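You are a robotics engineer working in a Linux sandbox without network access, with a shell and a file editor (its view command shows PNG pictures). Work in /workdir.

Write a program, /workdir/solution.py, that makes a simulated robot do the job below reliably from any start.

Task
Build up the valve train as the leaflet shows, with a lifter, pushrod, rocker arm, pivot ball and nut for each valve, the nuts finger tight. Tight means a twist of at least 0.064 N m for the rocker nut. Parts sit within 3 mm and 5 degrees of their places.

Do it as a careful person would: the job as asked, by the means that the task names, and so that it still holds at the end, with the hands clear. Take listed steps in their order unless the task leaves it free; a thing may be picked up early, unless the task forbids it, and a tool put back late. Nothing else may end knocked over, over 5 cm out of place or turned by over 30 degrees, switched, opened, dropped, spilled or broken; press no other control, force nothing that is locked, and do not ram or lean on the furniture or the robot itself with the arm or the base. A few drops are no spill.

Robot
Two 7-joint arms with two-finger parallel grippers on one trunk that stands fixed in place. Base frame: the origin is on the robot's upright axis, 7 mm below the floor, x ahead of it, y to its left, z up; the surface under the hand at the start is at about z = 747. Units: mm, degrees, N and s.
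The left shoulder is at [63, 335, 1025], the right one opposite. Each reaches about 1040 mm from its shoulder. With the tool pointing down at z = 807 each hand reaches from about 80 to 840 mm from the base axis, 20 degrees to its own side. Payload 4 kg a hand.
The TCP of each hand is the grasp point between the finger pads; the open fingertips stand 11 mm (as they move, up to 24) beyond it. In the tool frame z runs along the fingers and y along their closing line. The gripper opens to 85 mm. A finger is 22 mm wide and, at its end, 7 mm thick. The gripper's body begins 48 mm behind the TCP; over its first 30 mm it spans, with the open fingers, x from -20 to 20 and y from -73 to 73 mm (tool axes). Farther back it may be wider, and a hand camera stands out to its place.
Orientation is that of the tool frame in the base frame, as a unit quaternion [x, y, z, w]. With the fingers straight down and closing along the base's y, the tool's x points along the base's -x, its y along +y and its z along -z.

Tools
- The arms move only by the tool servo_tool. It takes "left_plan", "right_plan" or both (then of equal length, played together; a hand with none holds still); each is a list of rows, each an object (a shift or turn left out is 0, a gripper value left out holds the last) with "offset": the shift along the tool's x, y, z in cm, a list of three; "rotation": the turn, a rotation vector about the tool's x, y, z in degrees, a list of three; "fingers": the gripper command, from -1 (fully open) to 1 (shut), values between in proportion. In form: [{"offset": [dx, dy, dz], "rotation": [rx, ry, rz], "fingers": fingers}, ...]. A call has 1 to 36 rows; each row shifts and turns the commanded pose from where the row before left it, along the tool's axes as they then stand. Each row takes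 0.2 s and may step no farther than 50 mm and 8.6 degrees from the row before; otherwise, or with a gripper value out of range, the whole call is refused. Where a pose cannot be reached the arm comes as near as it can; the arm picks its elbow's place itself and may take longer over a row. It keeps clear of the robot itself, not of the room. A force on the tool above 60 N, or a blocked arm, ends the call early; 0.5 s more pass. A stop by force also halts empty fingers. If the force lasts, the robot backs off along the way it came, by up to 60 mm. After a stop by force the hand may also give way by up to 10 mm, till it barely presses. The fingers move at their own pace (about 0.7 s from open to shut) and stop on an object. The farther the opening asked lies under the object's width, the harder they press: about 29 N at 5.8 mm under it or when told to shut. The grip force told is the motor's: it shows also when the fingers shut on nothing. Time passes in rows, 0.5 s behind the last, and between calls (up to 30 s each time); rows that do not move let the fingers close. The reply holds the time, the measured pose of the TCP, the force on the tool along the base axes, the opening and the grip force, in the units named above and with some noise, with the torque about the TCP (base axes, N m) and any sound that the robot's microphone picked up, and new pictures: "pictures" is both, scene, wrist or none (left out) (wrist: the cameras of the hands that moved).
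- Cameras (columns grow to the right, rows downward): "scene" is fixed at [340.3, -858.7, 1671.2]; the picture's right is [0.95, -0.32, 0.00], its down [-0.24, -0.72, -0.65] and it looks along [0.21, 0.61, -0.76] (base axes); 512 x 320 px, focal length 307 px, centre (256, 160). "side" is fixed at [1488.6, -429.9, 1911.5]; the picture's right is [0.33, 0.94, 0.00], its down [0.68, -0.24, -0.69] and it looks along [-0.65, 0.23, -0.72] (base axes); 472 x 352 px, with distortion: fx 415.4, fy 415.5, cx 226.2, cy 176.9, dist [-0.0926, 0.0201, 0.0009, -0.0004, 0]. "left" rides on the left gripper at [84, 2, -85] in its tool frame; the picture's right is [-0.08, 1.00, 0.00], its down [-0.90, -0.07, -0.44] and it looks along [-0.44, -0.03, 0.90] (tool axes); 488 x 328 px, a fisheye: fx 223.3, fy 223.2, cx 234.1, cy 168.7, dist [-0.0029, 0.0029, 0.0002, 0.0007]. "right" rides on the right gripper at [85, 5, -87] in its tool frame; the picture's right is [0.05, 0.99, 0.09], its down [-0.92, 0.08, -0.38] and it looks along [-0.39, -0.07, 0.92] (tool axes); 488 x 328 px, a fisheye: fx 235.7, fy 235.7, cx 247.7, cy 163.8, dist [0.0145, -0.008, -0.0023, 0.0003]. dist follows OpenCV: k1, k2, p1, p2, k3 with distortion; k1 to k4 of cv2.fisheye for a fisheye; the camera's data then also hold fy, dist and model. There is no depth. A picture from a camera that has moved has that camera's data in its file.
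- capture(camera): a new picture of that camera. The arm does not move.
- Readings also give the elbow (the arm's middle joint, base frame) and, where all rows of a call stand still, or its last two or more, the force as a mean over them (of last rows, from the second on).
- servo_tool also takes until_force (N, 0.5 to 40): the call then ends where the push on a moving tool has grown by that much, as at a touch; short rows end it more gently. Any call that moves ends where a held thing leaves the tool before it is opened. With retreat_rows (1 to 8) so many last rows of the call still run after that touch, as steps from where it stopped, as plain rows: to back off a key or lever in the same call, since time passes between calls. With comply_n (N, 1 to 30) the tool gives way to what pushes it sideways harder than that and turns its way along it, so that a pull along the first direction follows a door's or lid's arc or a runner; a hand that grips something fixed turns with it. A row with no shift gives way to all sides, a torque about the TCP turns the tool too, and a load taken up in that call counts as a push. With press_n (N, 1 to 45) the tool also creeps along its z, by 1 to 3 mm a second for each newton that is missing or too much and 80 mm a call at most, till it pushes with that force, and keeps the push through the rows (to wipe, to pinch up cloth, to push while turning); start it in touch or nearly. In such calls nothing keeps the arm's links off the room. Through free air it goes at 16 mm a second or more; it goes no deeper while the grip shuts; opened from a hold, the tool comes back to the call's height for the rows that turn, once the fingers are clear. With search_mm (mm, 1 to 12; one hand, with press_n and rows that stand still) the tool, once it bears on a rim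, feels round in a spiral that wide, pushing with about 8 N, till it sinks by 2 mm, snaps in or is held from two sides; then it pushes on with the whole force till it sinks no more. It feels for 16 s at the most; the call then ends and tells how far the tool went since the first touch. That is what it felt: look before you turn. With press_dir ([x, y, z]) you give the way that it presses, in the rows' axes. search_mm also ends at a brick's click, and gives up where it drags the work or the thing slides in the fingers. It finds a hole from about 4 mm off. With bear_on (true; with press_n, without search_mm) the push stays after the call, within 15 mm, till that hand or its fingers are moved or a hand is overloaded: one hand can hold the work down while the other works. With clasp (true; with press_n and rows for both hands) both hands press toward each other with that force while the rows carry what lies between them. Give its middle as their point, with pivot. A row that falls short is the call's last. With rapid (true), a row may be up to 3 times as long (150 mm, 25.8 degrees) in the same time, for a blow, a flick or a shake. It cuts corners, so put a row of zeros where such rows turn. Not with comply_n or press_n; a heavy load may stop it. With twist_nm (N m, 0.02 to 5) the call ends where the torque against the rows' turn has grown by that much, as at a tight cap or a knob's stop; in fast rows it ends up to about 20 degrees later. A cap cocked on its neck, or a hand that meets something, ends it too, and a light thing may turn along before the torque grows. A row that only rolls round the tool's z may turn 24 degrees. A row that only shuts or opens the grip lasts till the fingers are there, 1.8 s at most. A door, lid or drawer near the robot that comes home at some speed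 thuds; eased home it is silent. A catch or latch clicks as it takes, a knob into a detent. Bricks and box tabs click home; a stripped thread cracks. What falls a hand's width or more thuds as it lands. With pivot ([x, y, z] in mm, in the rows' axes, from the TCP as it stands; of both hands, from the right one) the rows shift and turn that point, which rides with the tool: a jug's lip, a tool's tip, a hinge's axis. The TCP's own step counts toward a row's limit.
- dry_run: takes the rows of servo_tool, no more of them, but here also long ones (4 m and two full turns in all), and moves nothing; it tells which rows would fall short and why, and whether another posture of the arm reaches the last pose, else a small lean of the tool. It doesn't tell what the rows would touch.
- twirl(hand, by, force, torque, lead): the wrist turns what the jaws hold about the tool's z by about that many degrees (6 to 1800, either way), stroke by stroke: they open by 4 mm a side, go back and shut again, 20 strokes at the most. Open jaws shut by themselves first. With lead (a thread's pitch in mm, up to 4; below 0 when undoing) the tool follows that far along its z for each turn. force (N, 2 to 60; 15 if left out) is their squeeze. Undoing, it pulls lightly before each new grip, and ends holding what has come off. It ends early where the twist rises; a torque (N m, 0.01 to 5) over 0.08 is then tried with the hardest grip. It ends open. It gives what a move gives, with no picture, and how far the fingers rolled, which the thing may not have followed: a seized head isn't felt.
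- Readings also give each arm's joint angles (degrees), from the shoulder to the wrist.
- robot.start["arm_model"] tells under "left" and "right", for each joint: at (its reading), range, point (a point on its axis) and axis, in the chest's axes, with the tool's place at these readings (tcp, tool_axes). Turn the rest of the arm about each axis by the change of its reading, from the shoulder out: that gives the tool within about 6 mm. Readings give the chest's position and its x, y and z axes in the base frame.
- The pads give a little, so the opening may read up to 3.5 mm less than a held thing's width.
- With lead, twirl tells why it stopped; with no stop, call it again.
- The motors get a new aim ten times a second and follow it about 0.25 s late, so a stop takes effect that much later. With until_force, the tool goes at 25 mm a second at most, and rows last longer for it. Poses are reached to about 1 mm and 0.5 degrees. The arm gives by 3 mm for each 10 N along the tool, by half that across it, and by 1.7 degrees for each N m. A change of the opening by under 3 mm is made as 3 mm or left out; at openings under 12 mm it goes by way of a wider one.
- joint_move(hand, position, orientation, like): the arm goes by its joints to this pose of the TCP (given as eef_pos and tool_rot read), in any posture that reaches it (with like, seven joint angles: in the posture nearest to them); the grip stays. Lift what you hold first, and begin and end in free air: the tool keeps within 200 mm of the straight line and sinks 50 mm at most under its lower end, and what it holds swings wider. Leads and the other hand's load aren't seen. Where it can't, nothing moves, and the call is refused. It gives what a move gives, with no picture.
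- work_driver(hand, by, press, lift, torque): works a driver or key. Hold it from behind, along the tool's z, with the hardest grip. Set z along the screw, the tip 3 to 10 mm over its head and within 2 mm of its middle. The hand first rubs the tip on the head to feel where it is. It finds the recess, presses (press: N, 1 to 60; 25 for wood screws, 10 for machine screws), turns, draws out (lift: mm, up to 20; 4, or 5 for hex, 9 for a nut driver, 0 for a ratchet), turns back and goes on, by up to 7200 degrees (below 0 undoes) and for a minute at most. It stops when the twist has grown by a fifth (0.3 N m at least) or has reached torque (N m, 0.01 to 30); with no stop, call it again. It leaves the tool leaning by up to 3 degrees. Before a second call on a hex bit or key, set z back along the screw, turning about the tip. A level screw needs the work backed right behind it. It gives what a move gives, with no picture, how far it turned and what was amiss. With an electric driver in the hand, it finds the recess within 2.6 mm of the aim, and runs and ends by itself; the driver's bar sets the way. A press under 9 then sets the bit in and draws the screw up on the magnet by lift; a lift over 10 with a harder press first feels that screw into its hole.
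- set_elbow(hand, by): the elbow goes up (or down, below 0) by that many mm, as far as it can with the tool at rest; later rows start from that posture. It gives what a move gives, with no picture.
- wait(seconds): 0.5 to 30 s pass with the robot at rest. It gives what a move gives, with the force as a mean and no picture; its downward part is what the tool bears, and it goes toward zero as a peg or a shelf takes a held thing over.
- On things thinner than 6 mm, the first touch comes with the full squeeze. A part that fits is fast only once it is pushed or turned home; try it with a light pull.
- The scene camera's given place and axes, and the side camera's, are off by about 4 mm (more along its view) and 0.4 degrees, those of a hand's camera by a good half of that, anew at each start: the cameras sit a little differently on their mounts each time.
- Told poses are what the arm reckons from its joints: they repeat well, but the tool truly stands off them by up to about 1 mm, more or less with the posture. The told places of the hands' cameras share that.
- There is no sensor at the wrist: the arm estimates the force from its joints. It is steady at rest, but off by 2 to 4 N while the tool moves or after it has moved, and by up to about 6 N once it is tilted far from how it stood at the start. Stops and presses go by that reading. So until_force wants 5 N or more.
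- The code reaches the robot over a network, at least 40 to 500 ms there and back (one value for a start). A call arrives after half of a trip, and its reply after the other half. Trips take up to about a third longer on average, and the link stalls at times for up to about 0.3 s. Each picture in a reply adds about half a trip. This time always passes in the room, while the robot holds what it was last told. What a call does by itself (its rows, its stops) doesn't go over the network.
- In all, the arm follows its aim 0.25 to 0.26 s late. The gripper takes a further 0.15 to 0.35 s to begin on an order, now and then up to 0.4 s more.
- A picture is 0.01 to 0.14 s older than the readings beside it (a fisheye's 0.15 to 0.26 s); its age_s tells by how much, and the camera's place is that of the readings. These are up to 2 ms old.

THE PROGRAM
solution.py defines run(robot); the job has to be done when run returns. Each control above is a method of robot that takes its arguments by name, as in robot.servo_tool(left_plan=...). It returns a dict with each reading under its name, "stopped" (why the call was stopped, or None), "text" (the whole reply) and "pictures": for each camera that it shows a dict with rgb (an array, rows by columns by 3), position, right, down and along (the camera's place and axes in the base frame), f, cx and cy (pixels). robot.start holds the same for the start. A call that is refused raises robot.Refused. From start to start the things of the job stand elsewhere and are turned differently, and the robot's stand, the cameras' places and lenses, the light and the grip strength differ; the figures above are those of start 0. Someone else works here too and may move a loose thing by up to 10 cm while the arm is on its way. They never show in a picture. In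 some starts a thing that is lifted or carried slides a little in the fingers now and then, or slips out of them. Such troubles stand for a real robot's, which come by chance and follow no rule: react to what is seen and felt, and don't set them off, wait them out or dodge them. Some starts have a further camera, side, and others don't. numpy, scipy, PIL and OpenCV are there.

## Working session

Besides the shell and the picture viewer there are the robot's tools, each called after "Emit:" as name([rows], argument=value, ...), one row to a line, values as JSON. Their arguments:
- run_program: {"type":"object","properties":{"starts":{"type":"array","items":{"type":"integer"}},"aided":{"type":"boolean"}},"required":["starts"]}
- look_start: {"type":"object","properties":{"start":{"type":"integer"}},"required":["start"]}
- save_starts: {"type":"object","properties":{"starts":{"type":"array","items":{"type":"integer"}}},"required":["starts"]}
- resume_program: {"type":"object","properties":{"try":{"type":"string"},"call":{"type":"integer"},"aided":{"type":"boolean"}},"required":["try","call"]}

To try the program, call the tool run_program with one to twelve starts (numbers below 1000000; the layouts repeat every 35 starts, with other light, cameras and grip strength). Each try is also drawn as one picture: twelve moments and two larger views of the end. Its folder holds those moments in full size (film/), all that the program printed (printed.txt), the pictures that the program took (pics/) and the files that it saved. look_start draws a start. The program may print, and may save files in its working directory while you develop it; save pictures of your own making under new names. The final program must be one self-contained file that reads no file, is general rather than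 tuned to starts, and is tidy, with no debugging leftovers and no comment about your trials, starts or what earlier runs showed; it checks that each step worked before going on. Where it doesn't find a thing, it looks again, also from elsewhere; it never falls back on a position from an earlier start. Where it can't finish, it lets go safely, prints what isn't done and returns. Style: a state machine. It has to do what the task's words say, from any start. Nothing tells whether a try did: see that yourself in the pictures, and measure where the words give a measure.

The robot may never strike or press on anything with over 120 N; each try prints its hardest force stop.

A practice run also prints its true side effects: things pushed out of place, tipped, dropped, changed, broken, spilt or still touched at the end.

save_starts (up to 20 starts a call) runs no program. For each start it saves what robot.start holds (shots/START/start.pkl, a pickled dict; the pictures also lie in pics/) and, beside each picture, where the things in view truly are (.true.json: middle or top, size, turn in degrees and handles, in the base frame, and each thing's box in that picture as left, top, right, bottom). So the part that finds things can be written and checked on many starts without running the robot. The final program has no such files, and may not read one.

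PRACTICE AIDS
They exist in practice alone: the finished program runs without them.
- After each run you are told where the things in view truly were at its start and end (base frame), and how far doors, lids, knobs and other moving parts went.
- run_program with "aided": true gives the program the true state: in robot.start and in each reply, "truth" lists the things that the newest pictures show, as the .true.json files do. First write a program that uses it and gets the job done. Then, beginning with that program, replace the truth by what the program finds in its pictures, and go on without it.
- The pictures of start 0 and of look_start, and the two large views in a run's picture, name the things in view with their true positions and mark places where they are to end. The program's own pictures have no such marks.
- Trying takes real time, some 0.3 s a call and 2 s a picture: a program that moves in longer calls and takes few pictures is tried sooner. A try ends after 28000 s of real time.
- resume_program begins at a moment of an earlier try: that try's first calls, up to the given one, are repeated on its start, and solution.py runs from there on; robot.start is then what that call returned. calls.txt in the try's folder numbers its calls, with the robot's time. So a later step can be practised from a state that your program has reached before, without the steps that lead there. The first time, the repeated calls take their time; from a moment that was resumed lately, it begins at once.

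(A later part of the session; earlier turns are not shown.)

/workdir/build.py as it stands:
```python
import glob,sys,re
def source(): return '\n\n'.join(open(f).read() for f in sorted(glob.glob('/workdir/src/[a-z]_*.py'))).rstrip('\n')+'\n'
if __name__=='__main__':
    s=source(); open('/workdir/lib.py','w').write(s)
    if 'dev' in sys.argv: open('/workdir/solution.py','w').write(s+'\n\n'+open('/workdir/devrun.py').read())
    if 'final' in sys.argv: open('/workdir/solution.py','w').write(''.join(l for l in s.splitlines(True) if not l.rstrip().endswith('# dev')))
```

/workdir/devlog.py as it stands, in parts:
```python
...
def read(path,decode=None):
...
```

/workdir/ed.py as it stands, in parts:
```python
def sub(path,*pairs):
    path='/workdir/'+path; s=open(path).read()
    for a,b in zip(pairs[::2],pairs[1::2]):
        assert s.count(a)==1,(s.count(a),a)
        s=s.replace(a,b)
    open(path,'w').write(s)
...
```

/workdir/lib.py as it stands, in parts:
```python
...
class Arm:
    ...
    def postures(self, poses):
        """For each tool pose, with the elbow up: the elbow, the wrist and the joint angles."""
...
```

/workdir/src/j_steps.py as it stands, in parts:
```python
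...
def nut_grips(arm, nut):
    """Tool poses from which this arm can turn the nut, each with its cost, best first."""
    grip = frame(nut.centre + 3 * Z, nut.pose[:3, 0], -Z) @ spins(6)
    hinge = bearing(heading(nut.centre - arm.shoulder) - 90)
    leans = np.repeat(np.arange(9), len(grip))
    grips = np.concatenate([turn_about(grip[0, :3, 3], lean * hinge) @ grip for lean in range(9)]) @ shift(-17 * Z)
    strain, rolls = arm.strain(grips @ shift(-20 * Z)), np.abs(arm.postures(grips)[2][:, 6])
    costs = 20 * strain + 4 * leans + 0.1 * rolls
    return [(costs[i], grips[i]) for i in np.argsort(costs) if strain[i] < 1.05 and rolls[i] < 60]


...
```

```bash
cd /workdir && cat > t70.py <<'E'
"""twirl calls: net roll and strokes by starting wrist angle"""
from dv import *
from scipy.spatial.transform import Rotation as Ro
import collections
rows=collections.defaultdict(list)
for run in sys.argv[1:]:
  for d in sorted(glob.glob('/workdir/runs/%03d_start*'%int(run))):
    try: L=devlog.read(d+'/log.pkl',0)
    except Exception as e: continue
    for i,e in enumerate(L):
        if e[0]=='twirl' and not e[2]['stopped']:
            h=e[1]['hand']; s=-1 if h=='right' else 1
            a=np.array(L[i-1][2][h+'_joint angles']); b=np.array(e[2][h+'_joint angles'])
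            roll=(Ro.from_quat(L[i-1][2][h+'_tool_rot']).inv()*Ro.from_quat(e[2][h+'_tool_rot'])).as_rotvec(degrees=True)[2]
            rows[int(s*a[6]//8*8),e[2]['strokes'],int(round(roll/20)*20)].append((s*b[6],abs(b[2]-a[2])))
for k in sorted(rows): v=np.array(rows[k]); print(k,len(v),'%d..%d dJ3 %d'%(v[:,0].min(),v[:,0].max(),v[:,1].max()),end=' | ')
E
python t70.py 22 24 26 27 28; echo; cat src/d_arm.py
```

```text
(-32, 5, -180) 14 133..152 dJ3 54 | (-32, 5, 180) 3 128..137 dJ3 55 | (-24, 5, -180) 12 138..153 dJ3 53 | (-24, 5, 180) 9 135..147 dJ3 55 | (-24, 6, -180) 1 143..143 dJ3 35 | (-24, 6, 180) 1 144..144 dJ3 42 | (-16, 5, -180) 9 147..157 dJ3 54 | (-16, 5, 180) 5 147..152 dJ3 54 | (-8, 5, -180) 3 157..162 dJ3 48 | (-8, 5, 180) 5 152..161 dJ3 65 | (-8, 6, 180) 2 155..162 dJ3 53 | (0, 5, -180) 6 155..170 dJ3 68 | (0, 5, 180) 3 152..167 dJ3 65 | (0, 6, 0) 18 -2..8 dJ3 11 | (8, 5, -180) 22 161..175 dJ3 81 | (8, 5, 180) 13 158..175 dJ3 72 | (8, 6, 0) 40 8..17 dJ3 13 | (8, 6, 180) 1 163..163 dJ3 63 | (8, 7, 0) 2 8..12 dJ3 10 | (16, 5, -180) 14 172..175 dJ3 66 | (16, 5, 180) 6 173..175 dJ3 62 | (16, 6, -160) 1 175..175 dJ3 111 | (16, 6, 0) 70 11..24 dJ3 21 | (16, 7, 0) 1 21..21 dJ3 1 | (24, 6, 0) 39 23..32 dJ3 4 | (128, 5, 0) 12 128..135 dJ3 1 | (136, 5, 0) 27 134..144 dJ3 9 | (144, 5, 0) 26 143..152 dJ3 9 | (152, 5, 0) 29 151..159 dJ3 2 | (160, 5, 0) 21 159..167 dJ3 9 | (168, 5, 0) 71 168..175 dJ3 8 | 
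# ---------------------------------------------------------------------------- the arms

UPPER_ARM, FOREARM, HAND = 420.8, 314.3, 309.5
NEAREST, FARTHEST = 265.0, 728.0
ROWS_PER_CALL = 36


class Trouble(Exception):
    """A step did not go as planned."""


class NoWay(Trouble):
    """No free way leads where the hand should go."""


class Link:
    """The robot, with its newest readings."""

    def __init__(self, robot):
        self.robot = robot
        self.readings = dict(robot.start)

    def call(self, control, **arguments):
        try:
            reply = getattr(self.robot, control)(**arguments)
        except self.robot.Refused as refusal:
            raise Trouble(f"{control} was refused: {refusal}") from refusal
        self.readings.update(reply)
        return reply


def glide(start, goal, step=45.0, turn_step=8.0):
    """Poses on the straight way from start to goal, both included."""
    way, rotation = goal[:3, 3] - start[:3, 3], rotation_between(start, goal)
    count = np.ceil(max(1, np.linalg.norm(way) / step, np.linalg.norm(rotation) / turn_step))
    share = np.linspace(0, 1, int(count) + 1)[:, None]
    poses = np.tile(start, (len(share), 1, 1))
    poses[:, :3, 3] += share * way
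    poses[:, :3, :3] = start[:3, :3] @ Rotation.from_rotvec(share * rotation, degrees=True).as_matrix()
    return poses


class Arm:
    """One arm with its gripper and camera. Joint angles count the same way on both arms."""

    def __init__(self, link, side):
        self.link, self.side = link, side
        self.mount = Mount()
        self.held = self.unreached = None
        model = link.readings["arm_model"][side]
        self.shoulder = np.array([*model["point"][0][:2], 0]) + link.readings["chest position"]
        mirror = np.sign(np.dot(model["axis"][6], model["tool_axes"][2]))
        self.signs = np.array([-mirror, 1, mirror, 1, mirror, 1, mirror])
        self.first_view = View(link.readings["pictures"][side], self.mount, self.pose)
        self.camera = inverse(self.pose) @ self.first_view.told

    def reading(self, name):
        return np.array(self.link.readings[f"{self.side}_{name}"], float)

    @property
    def pose(self):
        return shift(self.reading("eef_pos")) @ turn(Rotation.from_quat(self.reading("tool_rot")).as_rotvec(True))

    @property
    def gap(self):
        return float(self.reading("finger_gap"))

    @property
    def joints(self):
        return self.signs * self.reading("joint angles")

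    @property
    def hand(self):
        """Balls that cover the hand and the part that it holds."""
        own = hand_balls(round(self.gap))
        return np.vstack([own, self.held.balls]) if self.held else own

    def postures(self, poses):
        """For each tool pose, with the elbow up: the elbow, the wrist and the joint angles."""
        poses = np.reshape(poses, (-1, 4, 4))
        wrist = poses[:, :3, 3] - HAND * poses[:, :3, 2]
        span = np.clip(np.linalg.norm(wrist - self.shoulder, axis=1, keepdims=True), NEAREST - 15, FARTHEST + 5)
        out = unit(wrist - self.shoulder)
        rise = np.arccos((UPPER_ARM ** 2 + span ** 2 - FOREARM ** 2) / (2 * UPPER_ARM * span))
        upper = np.cos(rise) * out + np.sin(rise) * unit(Z - out[:, 2:] * out)
        along, across = unit(span * out - UPPER_ARM * upper), unit(np.cross(Z, out))
        bend = np.stack([np.cross(across, along), across, along], 1) @ poses[:, :3, :3]
        angles = (np.arctan2(out[:, 1], out[:, 0]), np.arccos(out[:, 2:]) - rise, np.zeros(len(poses)),
                  np.arccos((upper * along).sum(1)), np.arctan2(bend[:, 1, 2], bend[:, 0, 2]),
                  np.arccos(np.clip(bend[:, 2, 2], -1, 1)), np.arctan2(-bend[:, 2, 1], bend[:, 2, 0]))
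        return self.shoulder + UPPER_ARM * upper, wrist, np.degrees(np.column_stack(angles))

    def tool_poses(self, joints):
        upper = Rotation.from_euler("ZYZ", joints[:, :3], degrees=True)
        fore = upper * Rotation.from_rotvec(joints[:, 3:4] * Y, degrees=True)
        hand = fore * Rotation.from_euler("ZYZ", joints[:, 4:] + 180 * Z, degrees=True)
        poses = np.tile(np.eye(4), (len(joints), 1, 1))
        poses[:, :3, :3] = hand.as_matrix()
        poses[:, :3, 3] = self.shoulder + upper.apply(UPPER_ARM * Z) + fore.apply(FOREARM * Z) + hand.apply(HAND * Z)
        return poses

    def strain(self, poses):
        """How near each pose brings the arm to a limit: 0 is at ease, over 1 is out of reach."""
        _, wrist, joints = self.postures(poses)
        span, out = (np.linalg.norm((wrist - self.shoulder)[:, :axes], axis=1) for axes in (3, 2))
        swing, _, _, _, twist, bend, roll = np.abs(joints).T
        spare = [(FARTHEST - span) / 30, (span - NEAREST) / 50, (out - 130) / 100, (130 - swing) / 30,
                 (140 - twist) / 50, (bend - 10) / 12, (113 - bend) / 10, (165 - roll) / 30]
        return np.maximum(1 - np.min(spare, axis=0), 0)

    def can_glide(self, poses):
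        strain, joints = self.strain(poses), self.postures(poses)[2]
        return strain.max() <= max(1.05, strain[0] + 0.05) and np.abs(np.diff(joints, axis=0)).max() < 90

    def sweep(self, start, goal):
        """The tool's poses while the joints go evenly from one set of angles to another."""
        count = np.abs((goal - start) / (1.2, 1.2, 2, 2, 3, 3, 6)).max()
        return self.tool_poses(np.linspace(start, goal, 2 * int(count / 2) + 3))

    def drawn_in(self, pose):
        """The pose, moved level toward the shoulder if it lies beyond reach."""
        out = pose[:3, 3] - HAND * pose[:3, 2] - self.shoulder
        excess = np.hypot(*out[:2]) - np.sqrt(max((FARTHEST - 3) ** 2 - out[2] ** 2, 0))
        return shift(-max(excess, 0) * bearing(heading(out))) @ pose

    def detours(self, start, goal):
        """Ways round for a swing, each as poses within reach: to either side of its middle, or with the arm raised."""
        joints = self.postures([start, goal])[2]
        middle, aside = self.tool_poses(joints.mean(0)[None]), unit(np.cross(Z, goal[:3, 3] - start[:3, 3]))
        ways = [shift(distance * aside) @ middle for distance in (45, -45, 100, -100, 200, -200)]
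        ways += [self.tool_poses(joints - (0, raised, 0, 0, 0, 0, 0)) for raised in (12, 25)]
        return [poses for poses in ways if self.strain(poses).max() < 0.95]

    def swing(self, goal, joints=None):
        """Goes to a pose by the joints, and tells whether the robot found a way.

        It goes in stages where the way bulges or tips a load, since the robot would take another way there.
        """
        if self.miss(goal) < 5:
            return True
        joints = self.postures(goal)[2][0] if joints is None else joints
        way = self.sweep(self.joints, joints)
        bulge = np.abs(way - np.linspace(way[0], way[-1], len(way))).max(0)
        tips = np.linalg.norm(bulge[2, :3]) > (0.1 if self.reading("grip_force") > 5 else 0.3)
        if tips or bulge.max() > 80 or way[:, 2, 3].min() < way[[0, -1], 2, 3].min() - 30:
            return self.swing(way[len(way) // 2], (self.joints + joints) / 2) and self.swing(goal, joints)
        try:
            reply = self.link.call("joint_move", hand=self.side, position=goal[:3, 3].tolist(),
                                   orientation=Rotation.from_matrix(goal[:3, :3]).as_quat().tolist(),
                                   like=(self.signs * joints).tolist())
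        except Trouble:
            note("swing refused", self.pose[:3, 3], goal[:3, 3], self.joints, joints)  # dev
            return False
        self.unreached = None
        self.check_arrival(goal, reply)
        return True

    def follow(self, poses, gap=None, rest=0, **options):
        """Moves through the poses, of which the first is the present one, then rests for some rows.

        Rows count from the pose last asked for, so one that the arm did not reach is taken back first.
        """
        if len(poses) and self.unreached is not None:
            poses = [*glide(self.unreached, poses[0])[:-1], *poses]
        rows = [{"offset": list(a[:3, :3].T @ (b[:3, 3] - a[:3, 3]) / 10), "rotation": list(rotation_between(a, b))}
                for a, b in zip(poses, poses[1:])] + [{"offset": [0, 0, 0]} for _ in range(rest)]
        if gap is not None:
            rows[0]["fingers"] = 1 - 2 * gap / OPEN
        for first in range(0, len(rows), ROWS_PER_CALL):
            last = first + ROWS_PER_CALL >= len(rows)
            extras = {name: value for name, value in options.items() if last or name != "pictures"}
            reply = self.link.call("servo_tool", **{f"{self.side}_plan": rows[first:first + ROWS_PER_CALL]}, **extras)
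            if reply["stopped"]:
                self.unreached = None
                return reply
        if len(poses):
            self.unreached = poses[-1] if self.miss(poses[-1]) > 3 else None
        return reply

    def move(self, *goals, step=25.0, **options):
        """Goes straight from pose to pose through free air."""
        poses = [self.pose]
        for goal in goals:
            if not np.allclose(goal, poses[-1]):
                poses += list(glide(poses[-1], goal, step)[1:])
        if len(poses) > 1:
            self.check_arrival(goals[-1], self.follow(poses, **options))

    def settle(self, goal):
        """Closes in on a nearby pose."""
        for tolerance in 0.4, 1.0:
            if self.miss(goal) > tolerance:
                self.move(goal, step=10, rest=1)

    def feel(self, goal, step=1.0, force=5.0):
        """Moves slowly toward a pose, and tells whether a touch came first; a true one comes twice at one place."""
        for attempt in range(5):
            start = self.pose
            if not self.follow(glide(start, goal, step, step), until_force=force)["stopped"]:
                return False
            if attempt and self.miss(start) < 1.2:
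                break
            step = min(step, 2)
        return True

    def open_to(self, gap):
        self.follow([], gap=gap, rest=2)

    def miss(self, goal):
        """How far the tool is from a pose, a degree counting as a millimetre."""
        return max(np.linalg.norm(goal[:3, 3] - self.pose[:3, 3]), np.linalg.norm(rotation_between(self.pose, goal)))

    def check_arrival(self, goal, reply):
        if reply["stopped"] or self.miss(goal) > 10:
            raise Trouble(f"the {self.side} hand fell short: {reply['stopped']}")

    def look(self):
        reply = self.follow([], rest=2, pictures="wrist")
        if self.side not in reply["pictures"]:
            reply = self.link.call("capture", camera=self.side)
        view = View(reply["pictures"][self.side], self.mount, self.pose)
        mask_fingers(view, round(self.gap))
        return view
```

```bash
cd /workdir && cat ed.py | head -30; cat devrun.py | head -70; cat resume.txt
```

```text
def sub(path,*pairs):
    path='/workdir/'+path; s=open(path).read()
    for a,b in zip(pairs[::2],pairs[1::2]):
        assert s.count(a)==1,(s.count(a),a)
        s=s.replace(a,b)
    open(path,'w').write(s)
def between(path,a,b,new):
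    path='/workdir/'+path; s=open(path).read(); i=s.index(a); j=len(s) if b is None else s.index(b,i+1)
    open(path,'w').write(s[:i]+new+s[j:])
"""dev harness, appended to the library in solution.py"""
import sys,time,pickle,traceback,glob,os
sys.path.insert(0,'/workdir')
import devlog
cv2.setNumThreads(1)
ROBOT=None
def describe(pl):
    if pl is None: return '-'
    return '%s c%.0f p%+.0f r%.0f w%.0f o%d v%s'%(pl.arm.side[0],pl.cost,np.sign(pl.tool[2,0])*angle_between(pl.tool[:3,2],-Z),90-angle_between(pl.tool[:3,1],Z),pl.width,pl.opening-pl.width,pl.valve)+('' if pl.push is None else ' push %s'%pl.push.round())
def inject(job):
    """drop tests: config in /workdir/inject.json, by kind -> how many of the picks are dropped"""
    import json
    if ROBOT is None or not os.path.exists('/workdir/inject.json'): return
    cfg=json.load(open('/workdir/inject.json')); arm=job.arm; k=arm.held.kind; done=inject.__dict__.setdefault('done',{})
    key=(k.name,len(job.open_valves(k)))
    if key in done or key[1] not in cfg.get(k.name,[]): return
    done[key]=1; rng=np.random.default_rng(int(abs(arm.pose[0,3])*10)+cfg.get('seed',0))
    for _ in range(30):
        to=unit((job.bench.engine-arm.pose)[:3,3]*(1,1,0))
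        goal=shift(rng.uniform(-60,60,3)*(1,1,0)+rng.uniform(0,120)*to+rng.uniform(30,170)*Z)@arm.pose
        if arm.strain(goal)[0]<.9 and job.bench.clearance(arm,goal,arm.hand)[0]>15 and job.bench.route(arm,goal) and distance_from(*job.bench.table.top,goal[None,:3,3]*(1,1,0)+job.bench.table_z*Z)[0]<-70: break
    else: return
    job.bench.travel(arm,[goal]); note('INJECT drop',k.name,arm.pose[:3,3])
    arm.follow(glide(arm.pose,shift(rng.uniform(-8,8,3))@arm.pose,2),gap=min(arm.gap+25,85),rest=2)
    raise Trouble('injected drop')
def pk(p): return None if p is None else (KINDS.index(p.kind),p.pose,p.score)
def every(b): return b.loose+b.hunches+list(b.fitted.values())
def unpk(p): return None if p is None else Part(KINDS[p[0]],p[1],p[2])
def note(*a,job=None,**shots):
    if ROBOT is None:
        if os.environ.get('NOTE'): print('   ',*a)
        return
    print('%4d %4.0f %3.0f'%(ROBOT.n,ROBOT.t,time.process_time()),'' if job else '    ',*a)
    def put(**d): pickle.dump(dict(d,n=ROBOT.n),SHOTS); SHOTS.flush()
    for s in shots.values():
        v=s[0]; pic=dict(v.picture,rgb=cv2.imencode('.png',np.ascontiguousarray(v.picture['rgb']))[1])
        put(tag=a[0],pic=pic,tool=v.tool,err=v.mount.error,wood=v.mount.wood,clear=cv2.imencode('.png',v.clear)[1],part=pk(s[1]),engine=s[2] if len(s)>2 else None)
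    if job and job.bench and job.bench.table:
        b=job.bench; t=b.table; pl=job.plan
        if getattr(t,'dumped',None) is not t.trays:
            t.dumped=t.trays; put(tag='table',engine=t.engine,trays=[(TRAYS.index(s),p) for s,p in t.trays],top=(t.top[0].corners,t.top[1]),relief=vars(t.clutter[0]))
        put(tag='state',state=a[0],engine=b.engine,loose=[pk(p) for p in b.loose],hunches=[pk(p) for p in b.hunches],prints=b.fingerprints,fitted={(KINDS.index(k),v):pk(p) for (k,v),p in b.fitted.items()},held=pk(job.arm.held),arm=job.arm.side,
            mounts={x.side:(x.mount.error,x.mount.wood) for x in job.arms},target=every(b).index(job.target) if job.target in every(b) else None,
            plan=pl and dict(vars(pl),arm=pl.arm.side,part=pk(pl.part)),simple={k:v for k,v in vars(job).items() if isinstance(v,(int,float,set))})
def records(path):
    out=[]
    with open(path+'/shots.pkl','rb') as f:
        while True:
            try: out.append(pickle.load(f))
            except EOFError: return out
class Still:
    def __init__(s,d): s.start=d
def restore(path,n,state=None):
    """the job as it was at the last state change up to call n"""
    L=devlog.read(path+'/log.pkl',1); R=records(path); job=Job(Still(L[0][2]))
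    t=[r for r in R if r['tag']=='table' and r['n']<=n][-1]; s=[r for r in R if r['tag']=='state' and r['n']<=n and state in(None,r['state'])][-1]
    for e in L[:n+1]: job.link.readings.update({k:v for k,v in e[2].items() if k!='pictures'})
    b=job.bench=Bench(s['engine']); tb=b.table=Table.__new__(Table); rel=Relief.__new__(Relief); vars(rel).update(t['relief'])
    tb.engine=t['engine']; tb.trays=[(TRAYS[i],p) for i,p in t['trays']]; tb.top=Shape([t['top'][0]]),t['top'][1]; tb.clutter=rel,t['engine']
    b.loose=[unpk(p) for p in s['loose']]; b.fitted={(KINDS[k],v):unpk(p) for (k,v),p in s['fitted'].items()}
    b.hunches=[unpk(p) for p in s.get('hunches',[])]; b.fingerprints=s.get('prints',[])
    A={a.side:a for a in job.arms}; job.arm=A[s['arm']]; job.arm.held=unpk(s['held']); vars(job).update(s['simple'])
    for h,(e,w) in s['mounts'].items(): A[h].mount.correct(e); A[h].mount.wood=w
    job.target=None if s['target'] is None else every(b)[s['target']]
    if s['plan']: job.plan=Plan(**dict(s['plan'],arm=A[s['plan']['arm']],part=job.target or unpk(s['plan']['part'])))
    return job,State[s['state']],L[:n+1]
def run(robot):
    global ROBOT,SHOTS
    out=sys.stdout; sys.stdout=open('out.txt','w',buffering=1); np.set_printoptions(precision=1,suppress=True,linewidth=250,legacy='1.25')
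    SHOTS=open('shots.pkl','wb')
020_start34 516
```

```bash
cd /workdir && python - <<'E'
from ed import *
sub('src/j_steps.py','''    """Tool poses from which this arm can turn the nut, each with its cost, best first."""''','''    """Tool poses for turning the nut, each with its cost, best first; the wrist has half a turn ahead of it."""''',
'np.abs(arm.postures(grips)[2][:, 6])','np.abs(arm.postures(grips)[2][:, 6] + 80)','rolls[i] < 60]','rolls[i] < 45]')
E
python build.py dev; echo "028_start53 783 TIGHTEN" > resume.txt; sed -n 70,90p devrun.py
```

```text
    SHOTS=open('shots.pkl','wb')
    try:
        if robot.start['time_s']>0:
            path,n,*mode=open('/workdir/resume.txt').read().split(); job,state,L=restore('/workdir/runs/'+path,int(n))
            ROBOT=job.link.robot=devlog.Logged(robot,devlog.read('/workdir/runs/'+path+'/log.pkl',0)[:int(n)+1]); job.link.readings.update(robot.start); job.setbacks=min(job.setbacks,1); job.laps=0; state=State[mode[0]] if mode else state; job.run(state)
        else: ROBOT=devlog.Logged(robot); Job(ROBOT).run()
    except Exception: traceback.print_exc(file=sys.stdout)
    sys.stdout=out
```

Emit:
resume_program(try="028_start53", call=783, aided=true)

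```text
start 53: the program ran to its end; ended at 2465 s after 22 calls; force stops 0; side effects: none; picture: runs/029_start53/film.png
truly, at the start (base frame, mm): hydraulic lifter middle [476.0, 178.0, 773.0], turned 152.0 degrees; pushrod middle [550.0, 376.0, 831.0], turned -103.0 degrees; pressed rocker arm middle [418.0, -345.0, 766.0], turned 45.0 degrees; pivot ball middle [486.0, 128.0, 760.0], turned 150.0 degrees; hydraulic lifter middle [316.0, 315.0, 773.0], turned 92.0 degrees; pushrod middle [537.0, 324.0, 831.0], turned -103.0 degrees; pressed rocker arm middle [475.0, -248.0, 766.0], turned -127.0 degrees; pivot ball middle [401.0, 48.0, 756.0], turned 88.0 degrees; hydraulic lifter middle [520.0, 396.0, 783.0], turned 88.0 degrees; pushrod middle [525.0, 272.0, 831.0], turned -103.0 degrees; pressed rocker arm middle [543.0, -177.0, 766.0], turned 33.0 degrees; pivot ball middle [600.0, -273.0, 762.0], turned 15.0 degrees; hydraulic lifter middle [546.0, 173.0, 773.0], turned 82.0 degrees; pushrod middle [513.0, 221.0, 831.0], turned -103.0 degrees; pressed rocker arm middle [629.0, -325.0, 766.0], turned -82.0 degrees; pivot ball middle [660.0, -460.0, 752.0], turned 24.0 degrees
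truly, at the end (base frame, mm): hydraulic lifter middle [449.0, 72.0, 802.0], turned 135.0 degrees; pushrod middle [482.0, -98.0, 893.0], turned -65.0 degrees; pressed rocker arm middle [522.0, 23.0, 965.0], turned -85.0 degrees; pivot ball middle [511.0, 78.0, 965.0], turned -133.0 degrees; hydraulic lifter middle [458.0, -44.0, 802.0], turned -19.0 degrees; pushrod middle [477.0, -43.0, 893.0], turned 74.0 degrees; pressed rocker arm middle [527.0, -38.0, 965.0], turned -86.0 degrees; pivot ball middle [517.0, 23.0, 965.0], turned -123.0 degrees; hydraulic lifter middle [463.0, -99.0, 802.0], turned 151.0 degrees; pushrod middle [472.0, 19.0, 893.0], turned 128.0 degrees; pressed rocker arm middle [518.0, 78.0, 965.0], turned -85.0 degrees; pivot ball middle [527.0, -94.0, 965.0], turned 3.0 degrees; hydraulic lifter middle [453.0, 17.0, 802.0], turned 27.0 degrees; pushrod middle [467.0, 74.0, 893.0], turned 91.0 degrees; pressed rocker arm middle [533.0, -94.0, 965.0], turned -85.0 degrees; pivot ball middle [521.0, -38.0, 965.0], turned 157.0 degrees
```

```bash
cd /workdir && cut -c1-170 runs/029_start53/out.txt | head -30
```

```text
 783 2252   2  TIGHTEN
 783 2252   2      lean 0 right
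 789 2263   2      engine offset [ 0.4 -0.2  0. ]
 793 2316   2      twirl 720.0 [-1.   0.6 -3.8] [ 37.  31. -19.  72.  10.  79.  75.] None
 794 2374   2      twirl 720.0 [-1.   0.9 -7.4] [ 34.  31. -14.  72.   8.  78.  77.] None
 795 2432   2      twirl 720.0 [-0.6 -0.3 -9.7] [ 33.  31. -13.  72.   9.  77.  76.] None
 796 2446   2      twirl 42.0 [-0.9 -0.  -9.7] [ 32.  31. -12.  72.   8.  77.  72.] the twist at the wrist rose to the torque asked for
 800 2456   2      nut top -0.7
 801 2457   2  CHOOSE
 801 2457   2  FINISH
```

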